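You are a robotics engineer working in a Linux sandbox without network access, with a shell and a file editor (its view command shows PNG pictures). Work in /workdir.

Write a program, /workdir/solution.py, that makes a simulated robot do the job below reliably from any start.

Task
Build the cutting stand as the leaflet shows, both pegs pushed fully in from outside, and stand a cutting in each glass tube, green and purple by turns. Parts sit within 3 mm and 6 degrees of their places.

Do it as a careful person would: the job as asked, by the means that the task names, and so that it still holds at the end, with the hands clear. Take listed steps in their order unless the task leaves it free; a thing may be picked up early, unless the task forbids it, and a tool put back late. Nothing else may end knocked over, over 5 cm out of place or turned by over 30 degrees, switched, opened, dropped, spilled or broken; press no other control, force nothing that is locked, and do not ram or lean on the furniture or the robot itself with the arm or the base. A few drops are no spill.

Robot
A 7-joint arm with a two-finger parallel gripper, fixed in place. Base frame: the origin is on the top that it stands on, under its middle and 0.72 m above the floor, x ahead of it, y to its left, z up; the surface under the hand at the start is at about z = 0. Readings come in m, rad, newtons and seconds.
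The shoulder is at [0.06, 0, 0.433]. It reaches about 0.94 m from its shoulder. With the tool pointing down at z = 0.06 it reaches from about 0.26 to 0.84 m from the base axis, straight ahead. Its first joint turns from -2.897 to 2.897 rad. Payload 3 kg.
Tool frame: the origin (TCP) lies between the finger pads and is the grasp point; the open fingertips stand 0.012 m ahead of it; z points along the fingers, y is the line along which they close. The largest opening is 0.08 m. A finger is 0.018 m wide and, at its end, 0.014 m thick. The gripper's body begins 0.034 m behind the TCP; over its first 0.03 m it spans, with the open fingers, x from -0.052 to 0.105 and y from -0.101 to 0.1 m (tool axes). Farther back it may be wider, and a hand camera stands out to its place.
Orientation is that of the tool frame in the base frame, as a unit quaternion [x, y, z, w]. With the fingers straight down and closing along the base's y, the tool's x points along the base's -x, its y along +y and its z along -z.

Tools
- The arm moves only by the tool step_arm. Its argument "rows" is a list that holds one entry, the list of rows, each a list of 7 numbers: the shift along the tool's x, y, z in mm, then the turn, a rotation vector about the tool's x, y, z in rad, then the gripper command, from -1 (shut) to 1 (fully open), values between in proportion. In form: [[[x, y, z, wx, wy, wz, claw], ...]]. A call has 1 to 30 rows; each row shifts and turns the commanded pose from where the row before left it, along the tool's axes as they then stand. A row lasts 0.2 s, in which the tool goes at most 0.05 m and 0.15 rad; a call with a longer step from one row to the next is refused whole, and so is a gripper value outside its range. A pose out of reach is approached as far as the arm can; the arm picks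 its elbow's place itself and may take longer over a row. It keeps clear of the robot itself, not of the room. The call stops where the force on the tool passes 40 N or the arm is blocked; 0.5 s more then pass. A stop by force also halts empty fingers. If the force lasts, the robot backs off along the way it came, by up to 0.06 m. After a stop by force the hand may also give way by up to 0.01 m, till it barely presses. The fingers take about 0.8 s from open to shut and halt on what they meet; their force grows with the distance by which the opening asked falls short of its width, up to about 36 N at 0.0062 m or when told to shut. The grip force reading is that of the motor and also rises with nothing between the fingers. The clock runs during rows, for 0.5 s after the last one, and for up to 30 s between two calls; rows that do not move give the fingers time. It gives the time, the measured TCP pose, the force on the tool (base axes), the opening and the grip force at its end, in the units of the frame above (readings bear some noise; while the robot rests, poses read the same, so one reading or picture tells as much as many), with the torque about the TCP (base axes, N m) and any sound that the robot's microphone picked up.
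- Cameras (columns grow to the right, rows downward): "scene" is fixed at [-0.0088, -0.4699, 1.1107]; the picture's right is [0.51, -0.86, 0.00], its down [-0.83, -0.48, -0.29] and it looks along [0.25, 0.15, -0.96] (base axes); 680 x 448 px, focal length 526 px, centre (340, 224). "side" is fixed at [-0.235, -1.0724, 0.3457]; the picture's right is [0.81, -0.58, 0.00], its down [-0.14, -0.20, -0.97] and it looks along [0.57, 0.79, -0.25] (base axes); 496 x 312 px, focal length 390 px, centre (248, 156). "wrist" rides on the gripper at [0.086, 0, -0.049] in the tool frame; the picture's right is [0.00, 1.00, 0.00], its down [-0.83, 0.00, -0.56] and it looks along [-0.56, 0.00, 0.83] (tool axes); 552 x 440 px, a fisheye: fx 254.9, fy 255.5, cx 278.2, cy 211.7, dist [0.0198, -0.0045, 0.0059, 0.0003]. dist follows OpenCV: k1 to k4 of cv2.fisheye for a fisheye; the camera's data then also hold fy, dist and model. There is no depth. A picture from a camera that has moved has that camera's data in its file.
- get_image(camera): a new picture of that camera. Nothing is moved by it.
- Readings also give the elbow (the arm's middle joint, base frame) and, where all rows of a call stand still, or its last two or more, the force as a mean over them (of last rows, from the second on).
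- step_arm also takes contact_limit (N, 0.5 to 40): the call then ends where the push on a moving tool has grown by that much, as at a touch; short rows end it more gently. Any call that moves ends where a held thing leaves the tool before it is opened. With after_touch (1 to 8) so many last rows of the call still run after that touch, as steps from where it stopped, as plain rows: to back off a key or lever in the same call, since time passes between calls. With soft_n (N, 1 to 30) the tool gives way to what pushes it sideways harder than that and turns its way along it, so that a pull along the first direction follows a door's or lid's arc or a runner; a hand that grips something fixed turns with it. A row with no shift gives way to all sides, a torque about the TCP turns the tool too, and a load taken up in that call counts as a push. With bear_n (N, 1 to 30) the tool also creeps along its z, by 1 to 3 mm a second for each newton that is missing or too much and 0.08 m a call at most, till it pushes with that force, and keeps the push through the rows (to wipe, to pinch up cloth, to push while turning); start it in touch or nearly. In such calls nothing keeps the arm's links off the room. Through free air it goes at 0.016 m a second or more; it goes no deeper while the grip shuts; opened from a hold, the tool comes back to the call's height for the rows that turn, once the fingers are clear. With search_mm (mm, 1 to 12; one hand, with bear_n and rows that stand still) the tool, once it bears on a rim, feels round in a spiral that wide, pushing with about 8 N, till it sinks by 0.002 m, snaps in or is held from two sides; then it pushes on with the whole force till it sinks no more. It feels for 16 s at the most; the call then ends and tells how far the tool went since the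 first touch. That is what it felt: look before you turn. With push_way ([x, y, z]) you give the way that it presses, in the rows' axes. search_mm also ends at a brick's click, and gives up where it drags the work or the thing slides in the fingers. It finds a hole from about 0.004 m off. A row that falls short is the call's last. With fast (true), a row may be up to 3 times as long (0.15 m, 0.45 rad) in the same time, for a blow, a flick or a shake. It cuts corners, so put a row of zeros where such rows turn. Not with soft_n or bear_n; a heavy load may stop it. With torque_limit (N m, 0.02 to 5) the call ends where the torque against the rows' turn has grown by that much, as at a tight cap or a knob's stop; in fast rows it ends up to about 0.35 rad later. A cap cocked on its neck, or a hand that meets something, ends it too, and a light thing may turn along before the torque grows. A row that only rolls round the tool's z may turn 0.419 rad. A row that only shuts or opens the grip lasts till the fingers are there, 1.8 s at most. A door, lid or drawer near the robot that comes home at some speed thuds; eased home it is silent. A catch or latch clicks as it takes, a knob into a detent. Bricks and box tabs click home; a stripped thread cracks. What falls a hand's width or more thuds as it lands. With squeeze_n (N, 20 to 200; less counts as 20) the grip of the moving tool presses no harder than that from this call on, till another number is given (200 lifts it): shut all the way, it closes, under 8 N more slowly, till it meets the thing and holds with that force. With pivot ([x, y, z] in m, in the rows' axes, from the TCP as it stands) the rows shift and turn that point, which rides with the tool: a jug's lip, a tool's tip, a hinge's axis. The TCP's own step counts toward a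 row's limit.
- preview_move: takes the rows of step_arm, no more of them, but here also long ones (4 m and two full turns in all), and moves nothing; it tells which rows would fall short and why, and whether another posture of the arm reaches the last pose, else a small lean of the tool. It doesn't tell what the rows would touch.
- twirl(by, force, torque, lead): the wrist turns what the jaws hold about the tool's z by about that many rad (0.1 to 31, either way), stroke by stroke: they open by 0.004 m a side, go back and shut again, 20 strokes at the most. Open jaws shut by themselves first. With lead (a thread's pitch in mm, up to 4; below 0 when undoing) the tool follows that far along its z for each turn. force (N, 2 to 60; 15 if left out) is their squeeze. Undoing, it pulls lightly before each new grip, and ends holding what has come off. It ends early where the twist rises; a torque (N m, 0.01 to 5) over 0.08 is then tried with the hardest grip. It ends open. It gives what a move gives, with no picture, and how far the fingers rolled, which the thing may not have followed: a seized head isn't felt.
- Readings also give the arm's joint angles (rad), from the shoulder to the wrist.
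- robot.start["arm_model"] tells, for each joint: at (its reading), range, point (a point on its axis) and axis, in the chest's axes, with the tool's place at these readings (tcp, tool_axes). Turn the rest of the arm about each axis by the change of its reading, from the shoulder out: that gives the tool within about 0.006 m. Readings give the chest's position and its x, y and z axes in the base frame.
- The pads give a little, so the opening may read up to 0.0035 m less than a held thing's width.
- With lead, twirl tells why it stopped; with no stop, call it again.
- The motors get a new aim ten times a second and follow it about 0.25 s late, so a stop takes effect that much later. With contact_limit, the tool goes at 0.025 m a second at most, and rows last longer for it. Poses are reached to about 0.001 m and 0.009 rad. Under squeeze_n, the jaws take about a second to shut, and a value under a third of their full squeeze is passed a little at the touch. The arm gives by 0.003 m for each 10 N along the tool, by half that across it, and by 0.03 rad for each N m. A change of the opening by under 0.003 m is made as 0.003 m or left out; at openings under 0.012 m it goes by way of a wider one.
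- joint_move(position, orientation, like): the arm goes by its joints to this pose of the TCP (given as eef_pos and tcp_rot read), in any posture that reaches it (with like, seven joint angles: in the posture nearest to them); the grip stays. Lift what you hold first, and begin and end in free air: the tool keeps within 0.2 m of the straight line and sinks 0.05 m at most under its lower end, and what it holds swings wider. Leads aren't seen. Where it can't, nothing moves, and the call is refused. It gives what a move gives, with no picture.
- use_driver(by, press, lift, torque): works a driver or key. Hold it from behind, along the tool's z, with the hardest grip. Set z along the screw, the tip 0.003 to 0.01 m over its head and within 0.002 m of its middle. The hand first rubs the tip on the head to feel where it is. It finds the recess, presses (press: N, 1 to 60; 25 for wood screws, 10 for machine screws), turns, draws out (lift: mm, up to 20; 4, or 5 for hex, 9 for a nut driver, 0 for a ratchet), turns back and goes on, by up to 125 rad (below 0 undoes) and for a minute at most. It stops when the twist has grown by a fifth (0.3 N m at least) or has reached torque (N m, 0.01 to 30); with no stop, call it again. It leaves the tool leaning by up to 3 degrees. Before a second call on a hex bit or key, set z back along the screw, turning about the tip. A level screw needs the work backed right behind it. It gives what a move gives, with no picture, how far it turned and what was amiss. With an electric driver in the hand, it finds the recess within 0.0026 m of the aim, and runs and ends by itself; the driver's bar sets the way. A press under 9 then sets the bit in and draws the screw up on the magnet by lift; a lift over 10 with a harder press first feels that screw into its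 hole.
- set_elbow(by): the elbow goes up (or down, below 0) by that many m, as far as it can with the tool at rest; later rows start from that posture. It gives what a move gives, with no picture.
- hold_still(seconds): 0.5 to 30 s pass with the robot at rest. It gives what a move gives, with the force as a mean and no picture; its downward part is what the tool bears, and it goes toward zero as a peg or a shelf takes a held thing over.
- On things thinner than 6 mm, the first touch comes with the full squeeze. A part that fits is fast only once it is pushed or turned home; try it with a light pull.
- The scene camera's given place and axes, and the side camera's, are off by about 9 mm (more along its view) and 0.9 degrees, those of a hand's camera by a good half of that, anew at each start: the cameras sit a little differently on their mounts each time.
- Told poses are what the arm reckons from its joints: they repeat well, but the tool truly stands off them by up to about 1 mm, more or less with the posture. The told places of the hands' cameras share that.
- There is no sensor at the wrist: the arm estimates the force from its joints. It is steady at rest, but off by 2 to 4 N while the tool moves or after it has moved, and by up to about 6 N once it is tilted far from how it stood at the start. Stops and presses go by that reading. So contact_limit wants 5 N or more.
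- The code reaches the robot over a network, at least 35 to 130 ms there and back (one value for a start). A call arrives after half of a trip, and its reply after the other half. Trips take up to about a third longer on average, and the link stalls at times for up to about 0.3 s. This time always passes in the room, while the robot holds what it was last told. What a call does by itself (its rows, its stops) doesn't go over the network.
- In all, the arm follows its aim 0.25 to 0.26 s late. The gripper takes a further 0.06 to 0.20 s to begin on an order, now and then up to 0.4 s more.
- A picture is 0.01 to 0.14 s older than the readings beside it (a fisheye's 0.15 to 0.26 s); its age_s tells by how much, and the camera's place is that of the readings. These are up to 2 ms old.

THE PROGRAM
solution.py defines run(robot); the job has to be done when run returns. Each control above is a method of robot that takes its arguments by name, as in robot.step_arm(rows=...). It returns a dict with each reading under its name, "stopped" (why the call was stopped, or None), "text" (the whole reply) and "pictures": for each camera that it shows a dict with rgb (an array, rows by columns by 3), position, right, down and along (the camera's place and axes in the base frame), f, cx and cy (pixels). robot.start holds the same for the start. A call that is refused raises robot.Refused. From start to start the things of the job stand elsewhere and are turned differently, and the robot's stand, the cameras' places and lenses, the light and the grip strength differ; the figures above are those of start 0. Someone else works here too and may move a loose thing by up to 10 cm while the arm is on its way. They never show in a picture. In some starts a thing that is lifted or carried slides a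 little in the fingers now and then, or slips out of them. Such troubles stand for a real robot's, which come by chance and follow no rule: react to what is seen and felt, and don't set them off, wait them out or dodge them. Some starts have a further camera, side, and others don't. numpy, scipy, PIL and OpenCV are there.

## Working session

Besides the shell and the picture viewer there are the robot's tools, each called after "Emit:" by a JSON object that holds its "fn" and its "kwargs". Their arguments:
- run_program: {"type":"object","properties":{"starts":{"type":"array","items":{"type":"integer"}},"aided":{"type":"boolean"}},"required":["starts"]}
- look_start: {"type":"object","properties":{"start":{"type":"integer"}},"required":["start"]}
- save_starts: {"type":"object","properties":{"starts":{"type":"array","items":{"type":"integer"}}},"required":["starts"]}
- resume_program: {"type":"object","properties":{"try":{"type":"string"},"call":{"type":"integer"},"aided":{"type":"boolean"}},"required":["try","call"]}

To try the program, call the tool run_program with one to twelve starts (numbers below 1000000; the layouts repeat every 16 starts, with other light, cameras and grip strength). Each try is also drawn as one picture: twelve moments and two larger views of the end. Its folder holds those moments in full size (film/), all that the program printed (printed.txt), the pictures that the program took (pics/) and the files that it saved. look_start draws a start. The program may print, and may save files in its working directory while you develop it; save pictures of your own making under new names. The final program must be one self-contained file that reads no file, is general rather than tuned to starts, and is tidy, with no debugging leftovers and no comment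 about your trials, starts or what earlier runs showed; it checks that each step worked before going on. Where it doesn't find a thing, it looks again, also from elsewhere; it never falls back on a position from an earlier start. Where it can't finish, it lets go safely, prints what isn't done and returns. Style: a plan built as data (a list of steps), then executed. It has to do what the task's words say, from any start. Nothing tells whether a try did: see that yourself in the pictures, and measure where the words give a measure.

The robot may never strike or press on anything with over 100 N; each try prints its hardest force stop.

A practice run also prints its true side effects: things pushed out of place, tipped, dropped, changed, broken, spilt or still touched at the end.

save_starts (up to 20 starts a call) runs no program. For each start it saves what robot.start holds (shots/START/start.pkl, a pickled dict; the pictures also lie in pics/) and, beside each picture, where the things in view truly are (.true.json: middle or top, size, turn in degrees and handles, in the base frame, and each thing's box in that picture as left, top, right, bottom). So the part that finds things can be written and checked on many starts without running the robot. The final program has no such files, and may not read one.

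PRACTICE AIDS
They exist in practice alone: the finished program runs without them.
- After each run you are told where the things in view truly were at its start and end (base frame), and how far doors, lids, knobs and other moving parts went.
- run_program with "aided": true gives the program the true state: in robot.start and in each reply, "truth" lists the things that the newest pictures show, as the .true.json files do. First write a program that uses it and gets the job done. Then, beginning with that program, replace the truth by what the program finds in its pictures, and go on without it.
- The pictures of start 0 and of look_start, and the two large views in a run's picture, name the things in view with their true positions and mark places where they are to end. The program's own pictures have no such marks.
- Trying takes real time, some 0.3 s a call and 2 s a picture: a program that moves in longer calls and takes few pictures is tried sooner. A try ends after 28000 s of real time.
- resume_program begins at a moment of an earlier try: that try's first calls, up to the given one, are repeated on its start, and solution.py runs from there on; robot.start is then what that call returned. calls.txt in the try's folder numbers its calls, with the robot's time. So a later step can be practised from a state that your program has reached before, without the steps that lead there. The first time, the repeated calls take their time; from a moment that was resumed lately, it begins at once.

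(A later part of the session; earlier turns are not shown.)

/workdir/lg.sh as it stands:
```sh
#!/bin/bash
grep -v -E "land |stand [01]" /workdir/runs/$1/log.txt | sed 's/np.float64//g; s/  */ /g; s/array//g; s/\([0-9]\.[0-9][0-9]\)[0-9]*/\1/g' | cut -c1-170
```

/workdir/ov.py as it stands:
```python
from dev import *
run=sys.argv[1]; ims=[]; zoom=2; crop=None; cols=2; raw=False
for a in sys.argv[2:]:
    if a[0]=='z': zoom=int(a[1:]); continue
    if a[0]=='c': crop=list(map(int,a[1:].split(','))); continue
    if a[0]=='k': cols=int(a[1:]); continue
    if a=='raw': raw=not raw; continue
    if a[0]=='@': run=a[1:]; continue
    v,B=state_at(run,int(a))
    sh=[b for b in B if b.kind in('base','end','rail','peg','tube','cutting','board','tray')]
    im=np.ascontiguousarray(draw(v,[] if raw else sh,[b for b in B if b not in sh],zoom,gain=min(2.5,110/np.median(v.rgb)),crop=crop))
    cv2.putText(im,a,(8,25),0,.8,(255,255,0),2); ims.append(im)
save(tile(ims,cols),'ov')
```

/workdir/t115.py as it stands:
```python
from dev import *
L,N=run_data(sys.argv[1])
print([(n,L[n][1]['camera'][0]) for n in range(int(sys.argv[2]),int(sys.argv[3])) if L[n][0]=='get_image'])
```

Emit:
{"fn": "run_program", "kwargs": {"starts": [30060,30064,30061,30049,30050,30051,30052,30053,30054,30055,30056,30076]}}

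```text
start 30060: the program ran to its end; ended at 1157 s after 633 calls; force stops 0; side effects: none; picture: runs/079_start30060/film.png
truly, at the start (base frame, m): cutting stand base middle [0.328, 0.378, 0.011], turned 76.0 degrees; stand end middle [0.218, 0.131, 0.067], turned 85.0 degrees; cross peg middle [0.414, 0.115, 0.015], turned -65.0 degrees; stand end middle [0.297, 0.125, 0.067], turned 85.0 degrees; cross peg middle [0.369, 0.118, 0.015], turned -65.0 degrees; lower rail middle [0.295, 0.035, 0.02], turned 175.0 degrees; top rail middle [0.288, -0.052, 0.02], turned 175.0 degrees; glass tube middle [0.335, 0.59, 0.066], turned 90.0 degrees; mint cutting middle [0.131, 0.464, 0.009], turned 136.0 degrees; glass tube middle [0.335, 0.64, 0.066], turned 90.0 degrees; inch plant cutting middle [0.143, 0.683, 0.027], turned 169.0 degrees; glass tube middle [0.335, 0.69, 0.066], turned 90.0 degrees; mint cutting middle [0.132, 0.669, 0.013], turned 129.0 degrees; glass tube middle [0.335, 0.74, 0.066], turned 90.0 degrees; inch plant cutting middle [0.178, 0.84, 0.013], turned -50.0 degrees; glass tube middle [0.335, 0.79, 0.066], turned 90.0 degrees
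truly, at the end (base frame, m): cutting stand base middle [0.344, 0.366, 0.011], turned 70.0 degrees; stand end middle [0.303, 0.255, 0.063], turned 70.0 degrees; cross peg middle [0.302, 0.253, 0.106], turned -106.0 degrees; stand end middle [0.385, 0.477, 0.063], turned 70.0 degrees; cross peg middle [0.386, 0.479, 0.106], turned 69.0 degrees; lower rail middle [0.343, 0.366, 0.051], turned -110.0 degrees; top rail middle [0.343, 0.366, 0.093], turned -110.0 degrees; glass tube middle [0.358, 0.403, 0.075], turned -169.0 degrees; mint cutting middle [0.34, 0.365, 0.102], turned 123.0 degrees; glass tube middle [0.343, 0.366, 0.075], turned -36.0 degrees; inch plant cutting middle [0.324, 0.328, 0.102], turned 131.0 degrees; glass tube middle [0.373, 0.441, 0.075], turned 176.0 degrees; mint cutting middle [0.319, 0.292, 0.102], turned 97.0 degrees; glass tube middle [0.329, 0.329, 0.075], turned 69.0 degrees; inch plant cutting middle [0.354, 0.403, 0.102], turned 103.0 degrees; glass tube middle [0.316, 0.291, 0.075], turned 158.0 degrees
2 messages; last: tube 5 in the stand: the tube doesn't go in | The stand is built, with a cutting in each tube. real 1803

start 30064: the program ran to its end; ended at 418 s after 306 calls; force stops 5, the hardest at 98 N; side effects: none; picture: runs/079_start30064/film.png
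truly, at the start (base frame, m): cutting stand base middle [0.212, -0.216, 0.011], turned -61.0 degrees; stand end middle [0.382, 0.046, 0.067], turned -90.0 degrees; cross peg middle [0.185, 0.048, 0.015], turned 119.0 degrees; stand end middle [0.302, 0.046, 0.067], turned -90.0 degrees; cross peg middle [0.23, 0.048, 0.015], turned 119.0 degrees; lower rail middle [0.298, 0.136, 0.02], turned 0.0 degrees; top rail middle [0.298, 0.223, 0.02], turned 0.0 degrees; glass tube middle [0.215, -0.44, 0.066], turned -90.0 degrees; mint cutting middle [0.332, -0.44, 0.086], turned -90.0 degrees; glass tube middle [0.215, -0.49, 0.066], turned -90.0 degrees; inch plant cutting middle [0.436, -0.568, 0.013], turned -71.0 degrees; glass tube middle [0.215, -0.54, 0.066], turned -90.0 degrees; mint cutting middle [0.332, -0.49, 0.086], turned -90.0 degrees; glass tube middle [0.215, -0.59, 0.066], turned -90.0 degrees; inch plant cutting middle [0.24, -0.696, 0.008], turned 79.0 degrees; glass tube middle [0.215, -0.64, 0.066], turned -90.0 degrees
truly, at the end (base frame, m): cutting stand base middle [0.49, 0.156, 0.028], turned 30.0 degrees; stand end middle [0.6, 0.218, 0.064], turned 30.0 degrees; cross peg middle [0.241, 0.032, 0.015], turned 106.0 degrees; stand end middle [0.397, 0.102, 0.096], turned 30.0 degrees; cross peg middle [0.289, 0.04, 0.015], turned 103.0 degrees; lower rail middle [0.304, 0.131, 0.021], turned 15.0 degrees; top rail middle [0.502, 0.163, 0.109], turned 30.0 degrees; glass tube middle [0.215, -0.44, 0.066], turned -90.0 degrees; mint cutting middle [0.332, -0.44, 0.086], turned -90.0 degrees; glass tube middle [0.215, -0.49, 0.066], turned -90.0 degrees; inch plant cutting middle [0.436, -0.568, 0.013], turned -71.0 degrees; glass tube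 middle [0.215, -0.54, 0.066], turned -90.0 degrees; mint cutting middle [0.332, -0.49, 0.086], turned -90.0 degrees; glass tube middle [0.215, -0.59, 0.066], turned -90.0 degrees; inch plant cutting middle [0.24, -0.696, 0.008], turned 79.0 degrees; glass tube middle [0.215, -0.64, 0.066], turned -90.0 degrees
6 messages; last: lower rail on the ends: the arm met something on its way | Not done: lower rail on the ends; top rail on the ends; peg fully in its end; peg fully in real 899

start 30061: the program ran to its end; ended at 1315 s after 758 calls; force stops 0; side effects: none; picture: runs/079_start30061/film.png
truly, at the start (base frame, m): cutting stand base middle [0.341, 0.35, 0.011], turned 90.0 degrees; stand end middle [0.194, 0.112, 0.067], turned 93.0 degrees; cross peg middle [0.391, 0.121, 0.015], turned -58.0 degrees; stand end middle [0.274, 0.116, 0.067], turned 93.0 degrees; cross peg middle [0.346, 0.118, 0.015], turned -58.0 degrees; lower rail middle [0.283, 0.026, 0.02], turned -177.0 degrees; top rail middle [0.287, -0.061, 0.02], turned -177.0 degrees; glass tube middle [0.335, 0.59, 0.066], turned 90.0 degrees; mint cutting middle [0.242, 0.573, 0.013], turned -23.0 degrees; glass tube middle [0.335, 0.64, 0.066], turned 90.0 degrees; inch plant cutting middle [0.127, 0.76, 0.012], turned -166.0 degrees; glass tube middle [0.335, 0.69, 0.066], turned 90.0 degrees; mint cutting middle [0.131, 0.606, 0.014], turned -19.0 degrees; glass tube middle [0.335, 0.74, 0.066], turned 90.0 degrees; inch plant cutting middle [0.23, 0.819, 0.013], turned 39.0 degrees; glass tube middle [0.335, 0.79, 0.066], turned 90.0 degrees
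truly, at the end (base frame, m): cutting stand base middle [0.342, 0.349, 0.011], turned 89.0 degrees; stand end middle [0.34, 0.231, 0.063], turned 89.0 degrees; cross peg middle [0.34, 0.229, 0.106], turned -99.0 degrees; stand end middle [0.343, 0.467, 0.063], turned 89.0 degrees; cross peg middle [0.343, 0.469, 0.106], turned -90.0 degrees; lower rail middle [0.341, 0.349, 0.051], turned -91.0 degrees; top rail middle [0.341, 0.348, 0.093], turned -91.0 degrees; glass tube middle [0.341, 0.39, 0.075], turned -109.0 degrees; mint cutting middle [0.344, 0.425, 0.102], turned -93.0 degrees; glass tube middle [0.342, 0.349, 0.075], turned 15.0 degrees; inch plant cutting middle [0.336, 0.389, 0.102], turned 139.0 degrees; glass tube middle [0.342, 0.429, 0.075], turned 60.0 degrees; mint cutting middle [0.341, 0.264, 0.102], turned -121.0 degrees; glass tube middle [0.341, 0.308, 0.075], turned -16.0 degrees; inch plant cutting middle [0.344, 0.308, 0.102], turned -172.0 degrees; glass tube middle [0.341, 0.268, 0.075], turned -82.0 degrees
2 messages; last: green cutting in tube 5: the green cutting isn't where it was | The stand is built, with a cutting in each tube. real 1882

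start 30049: the program ran to its end; ended at 1186 s after 689 calls; force stops 0; side effects: none; picture: runs/079_start30049/film.png
truly, at the start (base frame, m): cutting stand base middle [0.556, 0.071, 0.011], turned 50.0 degrees; stand end middle [0.293, -0.028, 0.067], turned 32.0 degrees; cross peg middle [0.396, -0.196, 0.015], turned -119.0 degrees; stand end middle [0.335, -0.096, 0.067], turned 32.0 degrees; cross peg middle [0.372, -0.158, 0.015], turned -119.0 degrees; lower rail middle [0.261, -0.148, 0.02], turned 122.0 degrees; top rail middle [0.187, -0.194, 0.02], turned 122.0 degrees; glass tube middle [0.689, 0.216, 0.066], turned 45.0 degrees; mint cutting middle [0.545, 0.285, 0.009], turned 15.0 degrees; glass tube middle [0.725, 0.251, 0.066], turned 45.0 degrees; inch plant cutting middle [0.652, 0.485, 0.011], turned -51.0 degrees; glass tube middle [0.76, 0.287, 0.066], turned 45.0 degrees; mint cutting middle [0.642, 0.334, 0.086], turned 45.0 degrees; glass tube middle [0.795, 0.322, 0.066], turned 45.0 degrees; inch plant cutting middle [0.697, 0.424, 0.056], turned -171.0 degrees; glass tube middle [0.831, 0.357, 0.066], turned 45.0 degrees
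truly, at the end (base frame, m): cutting stand base middle [0.5, 0.038, 0.011], turned 50.0 degrees; stand end middle [0.424, -0.052, 0.063], turned 50.0 degrees; cross peg middle [0.423, -0.054, 0.106], turned -128.0 degrees; stand end middle [0.576, 0.129, 0.063], turned -130.0 degrees; cross peg middle [0.578, 0.13, 0.106], turned 49.0 degrees; lower rail middle [0.5, 0.038, 0.051], turned -130.0 degrees; top rail middle [0.5, 0.038, 0.093], turned 50.0 degrees; glass tube middle [0.474, 0.007, 0.075], turned 82.0 degrees; mint cutting middle [0.496, 0.036, 0.102], turned 29.0 degrees; glass tube middle [0.499, 0.038, 0.075], turned -160.0 degrees; inch plant cutting middle [0.468, 0.005, 0.102], turned 78.0 degrees; glass tube middle [0.551, 0.099, 0.075], turned -115.0 degrees; mint cutting middle [0.549, 0.103, 0.102], turned 94.0 degrees; glass tube middle [0.448, -0.023, 0.075], turned 111.0 degrees; inch plant cutting middle [0.525, 0.065, 0.102], turned -139.0 degrees; glass tube middle [0.526, 0.069, 0.075], turned 35.0 degrees
5 messages; last: purple cutting in tube 4: the purple cutting isn't where it was | The stand is built, with a cutting in each tube. real 1759

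start 30050: the program ran to its end; ended at 1697 s after 966 calls; force stops 0; side effects: none; picture: runs/079_start30050/film.png
truly, at the start (base frame, m): cutting stand base middle [0.241, -0.281, 0.011], turned -89.0 degrees; stand end middle [0.365, -0.058, 0.067], turned -88.0 degrees; cross peg middle [0.168, -0.065, 0.015], turned 122.0 degrees; stand end middle [0.285, -0.061, 0.067], turned -88.0 degrees; cross peg middle [0.213, -0.063, 0.015], turned 122.0 degrees; lower rail middle [0.277, 0.028, 0.02], turned 2.0 degrees; top rail middle [0.273, 0.115, 0.02], turned 2.0 degrees; glass tube middle [0.22, -0.56, 0.066], turned -93.0 degrees; mint cutting middle [0.308, -0.546, 0.013], turned 121.0 degrees; glass tube middle [0.217, -0.61, 0.066], turned -93.0 degrees; inch plant cutting middle [0.28, -0.743, 0.012], turned -5.0 degrees; glass tube middle [0.214, -0.66, 0.066], turned -93.0 degrees; mint cutting middle [0.334, -0.617, 0.086], turned -93.0 degrees; glass tube middle [0.211, -0.71, 0.066], turned -93.0 degrees; inch plant cutting middle [0.383, -0.792, 0.013], turned 152.0 degrees; glass tube middle [0.208, -0.76, 0.066], turned -93.0 degrees
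truly, at the end (base frame, m): cutting stand base middle [0.261, -0.266, 0.011], turned -100.0 degrees; stand end middle [0.24, -0.383, 0.063], turned 80.0 degrees; cross peg middle [0.24, -0.386, 0.106], turned -100.0 degrees; stand end middle [0.283, -0.151, 0.063], turned -100.0 degrees; cross peg middle [0.283, -0.148, 0.106], turned 79.0 degrees; lower rail middle [0.262, -0.267, 0.051], turned -100.0 degrees; top rail middle [0.262, -0.267, 0.093], turned -100.0 degrees; glass tube middle [0.261, -0.266, 0.075], turned 111.0 degrees; mint cutting middle [0.277, -0.193, 0.102], turned -103.0 degrees; glass tube middle [0.269, -0.228, 0.075], turned -106.0 degrees; inch plant cutting middle [0.253, -0.309, 0.102], turned -155.0 degrees; glass tube middle [0.255, -0.306, 0.075], turned -84.0 degrees; mint cutting middle [0.25, -0.347, 0.102], turned 84.0 degrees; glass tube middle [0.247, -0.345, 0.075], turned 50.0 degrees; inch plant cutting middle [0.264, -0.228, 0.111], turned 159.0 degrees; glass tube middle [0.277, -0.188, 0.075], turned 96.0 degrees
3 messages; last: purple cutting in tube 4: no way to take the purple cutting | The stand is built, with a cutting in each tube. real 2231

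start 30051: the program ran to its end; ended at 1387 s after 794 calls; force stops 0; side effects: none; picture: runs/079_start30051/film.png
truly, at the start (base frame, m): cutting stand base middle [0.35, 0.313, 0.011], turned 85.0 degrees; stand end middle [0.223, 0.087, 0.067], turned 91.0 degrees; cross peg middle [0.42, 0.088, 0.015], turned -60.0 degrees; stand end middle [0.303, 0.088, 0.067], turned 91.0 degrees; cross peg middle [0.375, 0.088, 0.015], turned -60.0 degrees; lower rail middle [0.309, -0.002, 0.02], turned -179.0 degrees; top rail middle [0.31, -0.089, 0.02], turned -179.0 degrees; glass tube middle [0.335, 0.54, 0.066], turned 90.0 degrees; mint cutting middle [0.212, 0.497, 0.011], turned 85.0 degrees; glass tube middle [0.335, 0.59, 0.066], turned 90.0 degrees; inch plant cutting middle [0.218, 0.692, 0.086], turned 94.0 degrees; glass tube middle [0.335, 0.64, 0.066], turned 90.0 degrees; mint cutting middle [0.194, 0.625, 0.05], turned -165.0 degrees; glass tube middle [0.335, 0.69, 0.066], turned 90.0 degrees; inch plant cutting middle [0.14, 0.829, 0.008], turned -63.0 degrees; glass tube middle [0.335, 0.74, 0.066], turned 90.0 degrees
truly, at the end (base frame, m): cutting stand base middle [0.349, 0.309, 0.011], turned 85.0 degrees; stand end middle [0.338, 0.192, 0.063], turned 85.0 degrees; cross peg middle [0.337, 0.19, 0.106], turned -86.0 degrees; stand end middle [0.36, 0.427, 0.063], turned 85.0 degrees; cross peg middle [0.36, 0.43, 0.106], turned 85.0 degrees; lower rail middle [0.349, 0.31, 0.051], turned -95.0 degrees; top rail middle [0.349, 0.31, 0.093], turned -96.0 degrees; glass tube middle [0.352, 0.349, 0.075], turned -35.0 degrees; mint cutting middle [0.342, 0.232, 0.102], turned 107.0 degrees; glass tube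 middle [0.356, 0.389, 0.075], turned -171.0 degrees; inch plant cutting middle [0.354, 0.351, 0.102], turned 97.0 degrees; glass tube middle [0.344, 0.27, 0.075], turned 25.0 degrees; mint cutting middle [0.352, 0.391, 0.102], turned 43.0 degrees; glass tube middle [0.348, 0.309, 0.075], turned 11.0 degrees; inch plant cutting middle [0.341, 0.271, 0.102], turned -179.0 degrees; glass tube middle [0.341, 0.229, 0.075], turned 25.0 degrees
2 messages; last: green cutting in tube 3: the green cutting met the tube's rim | The stand is built, with a cutting in each tube. real 1972

start 30052: the program ran to its end; ended at 978 s after 581 calls; force stops 0; side effects: none; picture: runs/079_start30052/film.png
truly, at the start (base frame, m): cutting stand base middle [0.334, 0.34, 0.011], turned 100.0 degrees; stand end middle [0.185, 0.098, 0.067], turned 92.0 degrees; cross peg middle [0.382, 0.103, 0.015], turned -59.0 degrees; stand end middle [0.265, 0.101, 0.067], turned 92.0 degrees; cross peg middle [0.337, 0.102, 0.015], turned -59.0 degrees; lower rail middle [0.272, 0.011, 0.02], turned -178.0 degrees; top rail middle [0.275, -0.076, 0.02], turned -178.0 degrees; glass tube middle [0.335, 0.59, 0.066], turned 90.0 degrees; mint cutting middle [0.226, 0.624, 0.071], turned -142.0 degrees; glass tube middle [0.335, 0.64, 0.066], turned 90.0 degrees; inch plant cutting middle [0.136, 0.747, 0.012], turned -63.0 degrees; glass tube middle [0.335, 0.69, 0.066], turned 90.0 degrees; mint cutting middle [0.221, 0.642, 0.086], turned 93.0 degrees; glass tube middle [0.335, 0.74, 0.066], turned 90.0 degrees; inch plant cutting middle [0.218, 0.789, 0.086], turned 90.0 degrees; glass tube middle [0.335, 0.79, 0.066], turned 90.0 degrees
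truly, at the end (base frame, m): cutting stand base middle [0.337, 0.33, 0.011], turned 100.0 degrees; stand end middle [0.359, 0.214, 0.063], turned 100.0 degrees; cross peg middle [0.359, 0.212, 0.106], turned -79.0 degrees; stand end middle [0.316, 0.446, 0.063], turned 100.0 degrees; cross peg middle [0.315, 0.448, 0.106], turned -94.0 degrees; lower rail middle [0.337, 0.33, 0.051], turned -80.0 degrees; top rail middle [0.337, 0.33, 0.093], turned -80.0 degrees; glass tube middle [0.33, 0.369, 0.075], turned 86.0 degrees; mint cutting middle [0.349, 0.249, 0.102], turned 70.0 degrees; glass tube middle [0.337, 0.33, 0.075], turned 25.0 degrees; inch plant cutting middle [0.333, 0.371, 0.102], turned -142.0 degrees; glass tube middle [0.322, 0.408, 0.075], turned -17.0 degrees; mint cutting middle [0.318, 0.407, 0.102], turned 151.0 degrees; glass tube middle [0.344, 0.29, 0.075], turned -49.0 degrees; inch plant cutting middle [0.341, 0.287, 0.102], turned 82.0 degrees; glass tube middle [0.352, 0.251, 0.075], turned 115.0 degrees
1 messages; last: The stand is built, with a cutting in each tube. real 1573

start 30053: the program ran to its end; ended at 1040 s after 583 calls; force stops 0; side effects: none; picture: runs/079_start30053/film.png
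truly, at the start (base frame, m): cutting stand base middle [0.41, -0.316, 0.011], turned -1.0 degrees; stand end middle [0.187, -0.194, 0.067], turned 1.0 degrees; cross peg middle [0.189, -0.391, 0.015], turned -150.0 degrees; stand end middle [0.188, -0.274, 0.067], turned 1.0 degrees; cross peg middle [0.188, -0.346, 0.015], turned -150.0 degrees; lower rail middle [0.098, -0.28, 0.02], turned 91.0 degrees; top rail middle [0.011, -0.282, 0.02], turned 91.0 degrees; glass tube middle [0.64, -0.335, 0.066], turned 0.0 degrees; mint cutting middle [0.59, -0.231, 0.014], turned 22.0 degrees; glass tube middle [0.69, -0.335, 0.066], turned 0.0 degrees; inch plant cutting middle [0.79, -0.218, 0.086], turned 0.0 degrees; glass tube middle [0.74, -0.335, 0.066], turned 0.0 degrees; mint cutting middle [0.639, -0.135, 0.014], turned -106.0 degrees; glass tube middle [0.79, -0.335, 0.066], turned 0.0 degrees; inch plant cutting middle [0.839, -0.218, 0.086], turned 0.0 degrees; glass tube middle [0.84, -0.335, 0.066], turned 0.0 degrees
truly, at the end (base frame, m): cutting stand base middle [0.402, -0.319, 0.011], turned -1.0 degrees; stand end middle [0.284, -0.318, 0.063], turned -1.0 degrees; cross peg middle [0.282, -0.318, 0.106], turned 179.0 degrees; stand end middle [0.52, -0.321, 0.063], turned 179.0 degrees; cross peg middle [0.522, -0.321, 0.106], turned -3.0 degrees; lower rail middle [0.402, -0.319, 0.051], turned 179.0 degrees; top rail middle [0.402, -0.319, 0.093], turned 179.0 degrees; glass tube middle [0.363, -0.318, 0.075], turned -89.0 degrees; mint cutting middle [0.484, -0.317, 0.102], turned 45.0 degrees; glass tube middle [0.482, -0.32, 0.075], turned -65.0 degrees; inch plant cutting middle [0.439, -0.317, 0.102], turned 40.0 degrees; glass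 tube middle [0.401, -0.318, 0.075], turned -54.0 degrees; mint cutting middle [0.317, -0.321, 0.102], turned -172.0 degrees; glass tube middle [0.443, -0.32, 0.075], turned -52.0 degrees; inch plant cutting middle [0.362, -0.315, 0.102], turned -16.0 degrees; glass tube middle [0.322, -0.318, 0.075], turned 59.0 degrees
1 messages; last: The stand is built, with a cutting in each tube. real 1709

start 30054: the program ran to its end; ended at 1367 s after 776 calls; force stops 0; side effects: none; picture: runs/079_start30054/film.png
truly, at the start (base frame, m): cutting stand base middle [0.314, 0.353, 0.011], turned 82.0 degrees; stand end middle [0.196, 0.102, 0.067], turned 94.0 degrees; cross peg middle [0.392, 0.113, 0.015], turned -57.0 degrees; stand end middle [0.275, 0.107, 0.067], turned 94.0 degrees; cross peg middle [0.347, 0.11, 0.015], turned -57.0 degrees; lower rail middle [0.286, 0.017, 0.02], turned -176.0 degrees; top rail middle [0.291, -0.07, 0.02], turned -176.0 degrees; glass tube middle [0.338, 0.603, 0.066], turned 91.0 degrees; mint cutting middle [0.192, 0.564, 0.013], turned 66.0 degrees; glass tube middle [0.337, 0.653, 0.066], turned 91.0 degrees; inch plant cutting middle [0.269, 0.783, 0.012], turned -165.0 degrees; glass tube middle [0.336, 0.703, 0.066], turned 91.0 degrees; mint cutting middle [0.071, 0.669, 0.013], turned -105.0 degrees; glass tube middle [0.335, 0.753, 0.066], turned 91.0 degrees; inch plant cutting middle [0.131, 0.83, 0.008], turned -52.0 degrees; glass tube middle [0.334, 0.803, 0.066], turned 91.0 degrees
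truly, at the end (base frame, m): cutting stand base middle [0.313, 0.348, 0.011], turned 82.0 degrees; stand end middle [0.296, 0.231, 0.063], turned 82.0 degrees; cross peg middle [0.296, 0.229, 0.106], turned -63.0 degrees; stand end middle [0.33, 0.464, 0.063], turned 82.0 degrees; cross peg middle [0.331, 0.467, 0.106], turned -130.0 degrees; lower rail middle [0.313, 0.348, 0.051], turned -98.0 degrees; top rail middle [0.313, 0.347, 0.093], turned -98.0 degrees; glass tube middle [0.319, 0.387, 0.075], turned -23.0 degrees; mint cutting middle [0.3, 0.272, 0.102], turned 96.0 degrees; glass tube middle [0.325, 0.426, 0.075], turned 7.0 degrees; inch plant cutting middle [0.31, 0.309, 0.102], turned 142.0 degrees; glass tube middle [0.313, 0.348, 0.075], turned 21.0 degrees; mint cutting middle [0.31, 0.342, 0.102], turned 150.0 degrees; glass tube middle [0.307, 0.308, 0.075], turned 126.0 degrees; inch plant cutting middle [0.315, 0.38, 0.102], turned 141.0 degrees; glass tube middle [0.302, 0.268, 0.075], turned 126.0 degrees
1 messages; last: The stand is built, with a cutting in each tube. real 1896

start 30055: the program ran to its end; ended at 1147 s after 638 calls; force stops 0; side effects: none; picture: runs/079_start30055/film.png
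truly, at the start (base frame, m): cutting stand base middle [0.346, 0.053, 0.011], turned -139.0 degrees; stand end middle [0.613, 0.14, 0.067], turned -137.0 degrees; cross peg middle [0.48, 0.286, 0.015], turned 72.0 degrees; stand end middle [0.559, 0.199, 0.067], turned -137.0 degrees; cross peg middle [0.511, 0.252, 0.015], turned 72.0 degrees; lower rail middle [0.621, 0.264, 0.02], turned -47.0 degrees; top rail middle [0.685, 0.323, 0.02], turned -47.0 degrees; glass tube middle [0.194, -0.12, 0.066], turned -135.0 degrees; mint cutting middle [0.36, -0.255, 0.013], turned -139.0 degrees; glass tube middle [0.158, -0.156, 0.066], turned -135.0 degrees; inch plant cutting middle [0.171, -0.309, 0.086], turned -135.0 degrees; glass tube middle [0.123, -0.191, 0.066], turned -135.0 degrees; mint cutting middle [0.305, -0.313, 0.013], turned 174.0 degrees; glass tube middle [0.088, -0.226, 0.066], turned -135.0 degrees; inch plant cutting middle [0.1, -0.327, 0.013], turned 129.0 degrees; glass tube middle [0.053, -0.262, 0.066], turned -135.0 degrees
truly, at the end (base frame, m): cutting stand base middle [0.368, 0.051, 0.011], turned -114.0 degrees; stand end middle [0.417, 0.159, 0.063], turned -114.0 degrees; cross peg middle [0.319, -0.059, 0.106], turned -117.0 degrees; stand end middle [0.32, -0.057, 0.063], turned 66.0 degrees; cross peg middle [0.418, 0.16, 0.106], turned 77.0 degrees; lower rail middle [0.368, 0.051, 0.051], turned -114.0 degrees; top rail middle [0.368, 0.051, 0.093], turned -114.0 degrees; glass tube middle [0.368, 0.05, 0.075], turned 129.0 degrees; mint cutting middle [0.335, -0.026, 0.102], turned -144.0 degrees; glass tube middle [0.335, -0.022, 0.075], turned -174.0 degrees; inch plant cutting middle [0.382, 0.087, 0.102], turned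 -88.0 degrees; glass tube middle [0.352, 0.015, 0.075], turned -145.0 degrees; mint cutting middle [0.372, 0.049, 0.102], turned -151.0 degrees; glass tube middle [0.402, 0.124, 0.075], turned 67.0 degrees; inch plant cutting middle [0.348, 0.013, 0.102], turned 149.0 degrees; glass tube middle [0.385, 0.087, 0.075], turned 5.0 degrees
1 messages; last: The stand is built, with a cutting in each tube. real 1764

start 30056: the program ran to its end; ended at 1344 s after 772 calls; force stops 0; side effects: none; picture: runs/079_start30056/film.png
truly, at the start (base frame, m): cutting stand base middle [0.22, -0.108, 0.011], turned -103.0 degrees; stand end middle [0.352, 0.122, 0.067], turned -86.0 degrees; cross peg middle [0.156, 0.11, 0.015], turned 123.0 degrees; stand end middle [0.272, 0.117, 0.067], turned -86.0 degrees; cross peg middle [0.201, 0.113, 0.015], turned 123.0 degrees; lower rail middle [0.262, 0.206, 0.02], turned 4.0 degrees; top rail middle [0.256, 0.293, 0.02], turned 4.0 degrees; glass tube middle [0.215, -0.34, 0.066], turned -90.0 degrees; mint cutting middle [0.315, -0.283, 0.01], turned -68.0 degrees; glass tube middle [0.215, -0.39, 0.066], turned -90.0 degrees; inch plant cutting middle [0.332, -0.489, 0.086], turned -90.0 degrees; glass tube middle [0.215, -0.44, 0.066], turned -90.0 degrees; mint cutting middle [0.448, -0.414, 0.014], turned 142.0 degrees; glass tube middle [0.215, -0.49, 0.066], turned -90.0 degrees; inch plant cutting middle [0.363, -0.581, 0.013], turned 107.0 degrees; glass tube middle [0.215, -0.54, 0.066], turned -90.0 degrees
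truly, at the end (base frame, m): cutting stand base middle [0.31, -0.112, 0.011], turned -97.0 degrees; stand end middle [0.326, 0.004, 0.063], turned -97.0 degrees; cross peg middle [0.294, -0.232, 0.106], turned -95.0 degrees; stand end middle [0.295, -0.229, 0.063], turned -97.0 degrees; cross peg middle [0.326, 0.007, 0.106], turned 82.0 degrees; lower rail middle [0.31, -0.112, 0.051], turned -98.0 degrees; top rail middle [0.311, -0.112, 0.093], turned -98.0 degrees; glass tube middle [0.321, -0.033, 0.075], turned 142.0 degrees; mint cutting middle [0.307, -0.114, 0.102], turned 162.0 degrees; glass tube middle [0.316, -0.073, 0.075], turned 143.0 degrees; inch plant cutting middle [0.302, -0.152, 0.102], turned 45.0 degrees; glass tube middle [0.311, -0.112, 0.075], turned 37.0 degrees; mint cutting middle [0.319, -0.036, 0.102], turned 77.0 degrees; glass tube middle [0.306, -0.151, 0.075], turned 88.0 degrees; inch plant cutting middle [0.311, -0.074, 0.112], turned 165.0 degrees; glass tube middle [0.3, -0.192, 0.075], turned 113.0 degrees
4 messages; last: purple cutting in tube 4: the green cutting slipped out of the fingers | The stand is built, with a cutting in each tube. real 1950

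start 30076: the program ran to its end; ended at 1421 s after 935 calls; force stops 0; side effects: none; picture: runs/079_start30076/film.png
truly, at the start (base frame, m): cutting stand base middle [0.328, 0.378, 0.011], turned 76.0 degrees; stand end middle [0.218, 0.131, 0.067], turned 85.0 degrees; cross peg middle [0.414, 0.115, 0.015], turned -65.0 degrees; stand end middle [0.297, 0.125, 0.067], turned 85.0 degrees; cross peg middle [0.369, 0.118, 0.015], turned -65.0 degrees; lower rail middle [0.295, 0.035, 0.02], turned 175.0 degrees; top rail middle [0.288, -0.052, 0.02], turned 175.0 degrees; glass tube middle [0.335, 0.59, 0.066], turned 90.0 degrees; mint cutting middle [0.131, 0.463, 0.009], turned 136.0 degrees; glass tube middle [0.335, 0.64, 0.066], turned 90.0 degrees; inch plant cutting middle [0.143, 0.683, 0.027], turned 169.0 degrees; glass tube middle [0.335, 0.69, 0.066], turned 90.0 degrees; mint cutting middle [0.132, 0.669, 0.013], turned 129.0 degrees; glass tube middle [0.335, 0.74, 0.066], turned 90.0 degrees; inch plant cutting middle [0.178, 0.84, 0.013], turned -50.0 degrees; glass tube middle [0.335, 0.79, 0.066], turned 90.0 degrees
truly, at the end (base frame, m): cutting stand base middle [0.347, 0.375, 0.011], turned 70.0 degrees; stand end middle [0.286, 0.207, 0.022], turned -110.0 degrees; cross peg middle [0.382, 0.206, 0.007], turned 13.0 degrees; stand end middle [0.386, 0.483, 0.064], turned 70.0 degrees; cross peg middle [0.369, 0.118, 0.015], turned -93.0 degrees; lower rail middle [0.346, 0.373, 0.046], turned 70.0 degrees; top rail middle [0.346, 0.372, 0.074], turned -110.0 degrees; glass tube middle [0.335, 0.59, 0.066], turned 90.0 degrees; mint cutting middle [0.131, 0.463, 0.009], turned 136.0 degrees; glass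 tube middle [0.335, 0.64, 0.066], turned 90.0 degrees; inch plant cutting middle [0.143, 0.683, 0.027], turned 169.0 degrees; glass tube middle [0.335, 0.69, 0.066], turned 90.0 degrees; mint cutting middle [0.132, 0.669, 0.013], turned 129.0 degrees; glass tube middle [0.335, 0.74, 0.066], turned 90.0 degrees; inch plant cutting middle [0.178, 0.84, 0.013], turned -50.0 degrees; glass tube middle [0.335, 0.79, 0.066], turned 90.0 degrees
16 messages; last: peg fully in its end: the stand is nowhere to be seen | Not done: peg fully in its end; peg fully in its end; tube 1 in the stand; tube 2 in the s real 2147
```

```bash
cd /workdir; ./lg.sh 079_start30064 | grep -v -E "held|candidate" | tail -n +8 | cut -c1-190 | head -120
```

```text
[45] recognise end Match(share=0.82, count=66) [ 0.14 -0.78 0.19 0.1 0.06 -0.33]
[48] width 0.01 squeeze 41.7 off [-0.38 -0.11 -0.39 -0. 0.04 -0.08]
[54] gate 18.0 tip 0 [0. 0. 0.]
[56] before [ 0.12 -0.69 -0.4 ]
[58] inside [ 0.35 -0.37 -5.87]
[60] home [ 0.07 -0.4 0.37]
[63] sight end Match(share=0.87, count=66) [-0.08 -0.06 0.01 0.09 0.21 0.41]
[63] === step end in the base t 122.7 cpu 33 MB 275
[63] take end True ((0.4), ([ 0., 0., 86., 180., 30., -90.]))
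[66] recognise end Match(share=0.81, count=68) [-0.75 -0.05 0.65 -0.35 0.36 0.11]
[69] width 0.01 squeeze 42.2 off [ 0.35 0.06 -0.2 0.08 -0.06 0.16]
[75] gate 18.00 tip 0 [0. 0. 0.]
[77] before [ 0.37 -0.74 -0.42]
[79] before [ 0.06 0.22 -0.47]
[81] inside [-0.65 -0.35 -5.92]
[83] home [-0. -0.31 0.37]
[86] sight end Match(share=0.82, count=65) [ 0.05 0.3 0.07 -0.19 0.01 -0.27]
[86] === step room round the tray t 155.7 cpu 35 MB 299
[90] drag tray Match(share=0.95, count=340) [297.8 136.34 0.38 -0.02 0.15 -0.21] [333.81 157.31 0. 0. 0. 17.79]
[92] width 0.04 squeeze 42.1 off [ 0.66 -0.02 0.5 -0. -0.23 -0.1 ]
[101] search tray False [335.08 156.88 -0.2 -0.28 0.19 17.85]
[108] search tray False [335.08 156.88 -0.2 -0.28 0.19 17.85]
[108] === step lower rail on the ends t 197.3 cpu 39 MB 299
[114] search tray True [333.97 155.98 0. 0. 0. 18.1 ]
[120] search lower rail True [ 306.61 240.37 19.85 0.42 -0.2 -162.8 ]
[120] take lower rail True ((0.4), ([ 16. , 0. , 6.03, 180. , -20. , 0. ]))
[123] recognise lower rail Match(share=0.97, count=177) [-0.59 0.14 0.39 -0.1 0.21 -0.01]
[126] width 0.05 squeeze 41.9 off [-0.08 -0.16 -0.18 -0.07 0.19 -0.17]
[133] gate 77.0 tip 1 [0. 0. 0.]
[135] before [ 0.08 0.44 1.27 0.11 -0.18 0.51]
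[137] inside [-0.46 -0.61 4.14 -0.26 -1.02 -5.57]
[137] gate 77.0 tip 0 [0. 0. 0.]
[139] before [-0.03 0.68 0.63 -0. -0.09 -0.06]
[141] inside [ -0.18 0.34 -2.45 0.21 0.27 -16.05]
[141] gate 77.0 tip 0 [0. 0. 0.]
[143] before [ 0.31 0.67 0.44 0.34 -0.15 -0.48]
[145] inside [ 0.32 0.27 -4.78 0.57 -0.24 -15.61]
[145] gate 42.0 tip 1 [0. 0. 0.]
[147] before [-0.66 0.82 2.25 -0.54 -0.03 -0.62]
 [148] STOP row 3 touch F=[-0.8, -1.2, 1.2]
[150] inside [-0.48 0.97 2.62 -0.46 -0.25 -0.21]
[150] gate 42.0 tip 1 [0. 0. 0.]
[157] before [ 0.34 0.18 0.22 0.39 -0.07 -1.02]
 [158] STOP row 3 touch F=[0.2, -0.7, 1.3]
[160] inside [0.31 0.26 1.12 0.31 0.29 0.36]
[160] gate 42.0 tip 1 [0. 0.18 0. ]
[162] before [ 0.3 -0.12 -1.44 0.25 -0.03 -0.05]
 [163] STOP row 2 touch F=[0.6, 0.4, 3.0]
[165] inside [ 0.04 0.95 3.22 0.09 -0.25 -1.31]
[165] gate 42.0 tip 1 [ 0. -0.38 0. ]
[168] before [ 0.33 0.21 -0.48 0.27 -0.3 1.31]
 [169] STOP row 2 touch F=[0.8, -0.5, 0.8]
[171] inside [ 0.07 1.02 4.26 0.15 -1.04 -1.43]
[171] gate 42.0 tip 1 [0. 0.37 0. ]
[173] before [ 0.21 -0.79 -4.5 0.06 0.25 2.04]
 [174] STOP row 2 touch F=[-0.9, -0.6, 2.4]
[176] inside [ 0.17 -0.64 0.84 0.18 0.44 -0.21]
[176] gate 42.0 tip 1 [ 0. -0.09 0. ]
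[182] before [0.22 0.43 0.98 0.25 0.2 0.19]
 [183] STOP row 3 touch F=[1.1, -1.4, -0.4]
[185] inside [ 0.09 0.16 1.48 0.09 -0.13 0.01]
[185] gate 42.0 tip 1 [ 0. -0.32 0. ]
[187] before [ 0.33 0.02 -1.02 0.24 -0.08 1.56]
 [188] STOP row 3 touch F=[-1.3, -0.5, 1.6]
[190] inside [-0.1 0.88 2.19 -0.08 -0.49 -0.39]
[190] gate 42.0 tip 1 [0. 0.64 0. ]
[192] before [-0.29 0.13 -0.98 -0.33 -0.86 0.17]
[195] before [ 0.08 -0.57 -0.84 0.04 0.52 0.24]
[198] before [ 0.29 0.7 -0.5 0.21 -0.11 1.94]
 [199] STOP row 3 touch F=[-0.8, -0.4, 8.4]
[201] inside [0.3 0.09 0.18 0.3 0.61 0.17]
[201] gate 42.0 tip 1 [ 0. -0.63 0. ]
[203] before [-0.6 0.72 -0.84 -0.63 0.2 -0.14]
 [204] STOP row 3 touch F=[-1.9, -1.7, 1.5]
[206] inside [-0.68 0.33 1.56 -0.67 -0.28 -0.6 ]
[206] gate 42.0 tip 1 [0. 0.26 0. ]
[208] before [ 0.01 0.72 -1.82 -0.09 -0.41 1.2 ]
[210] before [-0.41 0.9 -0.86 -0.43 -0.4 -0.45]
[214] before [ 0.7 -0.24 0.16 0.68 -0.15 0.86]
 [215] STOP row 3 touch F=[0.8, -0.1, 1.4]
[217] inside [ 0.41 -3.05 6.06 0.61 0.92 -2.63]
[217] gate 42.0 tip 1 [0. 0.31 0. ]
[222] before [ 0.22 0.76 -0.67 0.27 0.02 -1.71]
 [223] STOP row 3 touch F=[-0.7, 0.2, 0.7]
[225] inside [ 0.07 0.44 2.1 0.09 -0.04 -1.47]
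[225] gate 42.0 tip 1 [ 0. -0.77 0. ]
[227] before [ 0.86 -0.1 -1.17 0.78 0.04 1.37]
 [228] STOP row 3 touch F=[-0.4, -1.2, 0.6]
[230] inside [ 0.08 -0.38 0.92 0.08 -0.57 0.58]
[230] gate 42.0 tip 1 [0. 0.85 0. ]
[232] before [ 0.32 -0.13 -0.99 0.28 -0.2 0.28]
 [233] STOP row 2 touch F=[-0.2, 0.8, 1.9]
[235] inside [ 0.48 0.52 0.74 0.48 0.47 -0.94]
[235] gate 42.0 tip 1 [ 0. -0.47 0. ]
[240] before [ 0.82 -0.77 -0.77 0.75 0. 1.44]
 [241] STOP row 3 touch F=[0.4, 0.3, 1.7]
[243] inside [ 0.74 -0.53 1.44 0.74 -0.47 0.01]
[243] gate 42.0 tip 1 [ 0. -0.21 0. ]
[249] before [-0.01 -0.18 0.59 0.01 0. 0.03]
 [250] STOP row 3 touch F=[-1.0, 0.5, -0.7]
[252] inside [ 0.34 -0.65 0.56 0.34 -0.48 -0.35]
[252] gate 42.0 tip 1 [0. 0.83 0. ]
[255] before [-0.29 0.38 -0.35 -0.32 -0.23 0.37]
 [256] STOP row 3 touch F=[-0.8, -0.6, 3.6]
[258] inside [ 0.35 0.65 2.47 0.43 -1.14 -3.28]
[258] gate 42.0 tip 1 [ 0. -1.04 0. ]
[260] before [-0.45 -0.32 -2.67 -0.6 0.85 3.22]
[269] before [ 0.19 0.91 -0.34 0.17 -0.03 0.52]
 [270] STOP row 3 touch F=[0.6, -1.6, 2.8]
[272] inside [-0.75 -0.27 0.68 -0.75 -0.56 -0.53]
[272] gate 42.0 tip 1 [0. 0.7 0. ]
[275] before [-0.04 0.6 -0.26 -0.05 0.13 0.02]
 [276] STOP row 3 touch F=[0.1, 0.0, 1.9]
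[278] inside [-0.42 0.25 0.55 -0.42 0.54 -0.38]
[278] gate 42.0 tip 1 [0. 0.05 0. ]
[281] before [ 0.68 -0.19 0.05 0.65 -0.28 0.82]
 [282] STOP row 3 touch F=[0.7, 0.1, 1.9]
[284] inside [-0.72 -1.01 1.02 -0.72 -0.89 -0.32]
[284] gate 42.0 tip 1 [ 0. -0.81 0. ]
[287] before [-0.19 -0.98 -0.07 -0.19 0.07 -0.16]
```

View /workdir/runs/079_start30064/film.png

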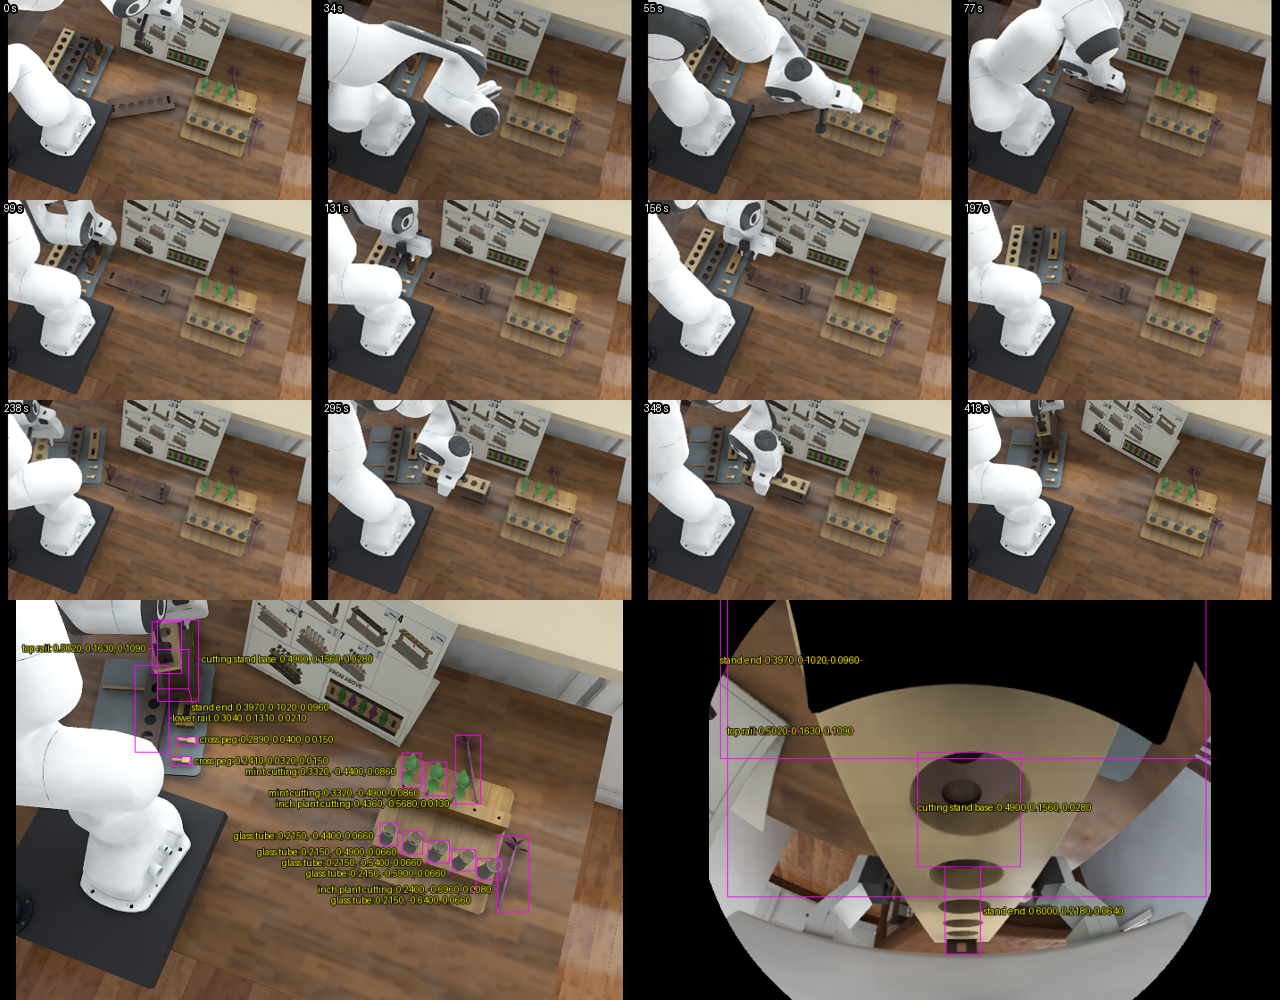

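```bash
cd /workdir && awk -F'[][]' '($2>=284 || /^!!/)' runs/079_start30064/log.txt | sed 's/np.float64//g; s/  */ /g' | cut -c1-260 | tail -42; grep -n "candidate" runs/079_start30064/log.txt | sed 's/np.float64//g; s/  */ /g'| cut -c1-150 | head -14; ./py t115.py 079_start30064 88 124; ./py ov.py 079_start30064 98 101 105 108 111 114 z1 k3
```

```text
[284] held 0.79 110 [-1.81 0.3 -0.81 0.05 23.06 0.09]
[284] stand 0.71 36 False [ 289.41 -170. 22.12 0.02 0.05 -90.93] lean -0.0
[284] inside [-0.72 -1.01 1.02 -0.72 -0.89 -0.32]
[284] gate 42.0 tip 1 [ 0. -0.81 0. ]
[285] land [-0.49 0.88]
[286] land [-0.21 0.04]
[287] held 0.78 110 [-1.8 0.32 -0.84 0.04 23.04 0.06]
[287] stand 0.72 37 False [ 289.4 -170.05 22.02 0.01 -0.02 -90.87] lean -0.0
[287] before [-0.19 -0.98 -0.07 -0.19 0.07 -0.16]
 [288] STOP row 3 touch F=[-0.9, 0.2, 2.3]
[290] held 0.78 114 [-1.81 0.3 -0.75 0.08 24.57 0.1 ]
[290] stand 0.87 31 True [ 289.59 -169.86 22.32 -0.06 -0.02 -91.06] lean -0.0
[290] inside [-0.56 -0.49 0.4 -0.55 -1.02 -0.22]
!! lower rail on the ends: the lower rail doesn't go in
[290] === step lower rail on the ends t 391.4 cpu 65 MB 380
 [294] STOP the force on the tool passed its limit at 58 N (the readings are from after the stop); the commanded pose is now the measured one F=[-0.4, -0.8, -0.9]
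!! lower rail on the ends: the arm met something on its way
[295] === step lower rail on the ends t 403.2 cpu 65 MB 380
 [296] STOP the force on the tool passed its limit at 62 N (the readings are from after the stop); the commanded pose is now the measured one F=[1.0, -1.0, -2.0]
!! lower rail on the ends: the arm met something on its way
[297] === step lower rail on the ends t 406.5 cpu 66 MB 380
 [298] STOP the force on the tool passed its limit at 57 N (the readings are from after the stop); the commanded pose is now the measured one F=[-1.0, 0.8, 0.8]
!! lower rail on the ends: the arm met something on its way
[299] === step lower rail on the ends t 409.2 cpu 66 MB 380
 [300] STOP the force on the tool passed its limit at 98 N (the readings are from after the stop); the commanded pose is now the measured one F=[-0.6, 0.3, 2.2]
!! lower rail on the ends: the arm met something on its way
 [302] STOP the force on the tool passed its limit at 53 N (the readings are from after the stop); the commanded pose is now the measured one F=[0.1, -0.2, 3.6]
 [304] STOP row 2 touch F=[-1.6, 1.0, 2.7]
!! Not done: lower rail on the ends; top rail on the ends; peg fully in its end; peg fully in its end; tube 1 in the stand; tube 2 in the stand; tube 3 in the stand; tube 4 in the stand; tube 5 in the stand; green cutting in tube 1; purple cutting in tube 2; g
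55:[120] candidate lower rail 0.81 Match(share=0.8751988451236993, count=319) [337.22 152.6 19.79 -0.07 0.18 16.3 ]
56:[120] candidate lower rail 0.86 Match(share=0.9146931572493623, count=413) [306.61 240.37 19.85 -0.42 0.2 17.2 ]
57:[120] candidate lower rail 0.86 Match(share=0.9146931641795905, count=413) [ 306.61 240.37 19.85 0.42 -0.2 -162.8 ]
58:[120] candidate lower rail 0.81 Match(share=0.8774985189906748, count=319) [337.21 152.59 19.78 -0.07 0.18 16.3 ]
59:[120] candidate lower rail 0.81 Match(share=0.875226122266461, count=319) [ 337.22 152.6 19.78 0.06 -0.18 -163.7 ]
60:[120] candidate lower rail 0.61 Match(share=0.6457912124451173, count=402) [344.73 252.19 19.62 -0.19 0.05 17.18]
61:[120] candidate lower rail 0.61 Match(share=0.6457912206957408, count=402) [ 344.73 252.19 19.62 0.19 -0.05 -162.82]
62:[120] candidate lower rail 0.68 Match(share=0.7266795952361148, count=375) [268.19 228.5 19.71 -0.11 0.12 17.2 ]
63:[120] candidate lower rail 0.68 Match(share=0.7272832399726842, count=375) [ 268.19 228.49 19.71 0.1 -0.12 -162.8 ]
64:[120] candidate lower rail 0.46 Match(share=0.4895020361289414, count=381) [ 303.24 248.95 3.14 -2.96 -1.05 -162.13]
65:[120] candidate lower rail 0.46 Match(share=0.4895026998873117, count=381) [303.24 248.95 3.14 2.96 1.05 17.87]
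66:[120] candidate lower rail 0.48 Match(share=0.5077249929014297, count=413) [ 382.88 264.01 19.49 0.12 -0.14 -162.79]
67:[120] candidate lower rail 0.55 Match(share=0.588160162733823, count=311) [375.56 163.78 19.53 -0.38 -0.05 16.39]
[(90, 'w'), (98, 'w'), (101, 'w'), (104, 'w'), (108, 'w'), (111, 'w'), (114, 'w'), (117, 'w'), (120, 'w'), (123, 'w')]
```

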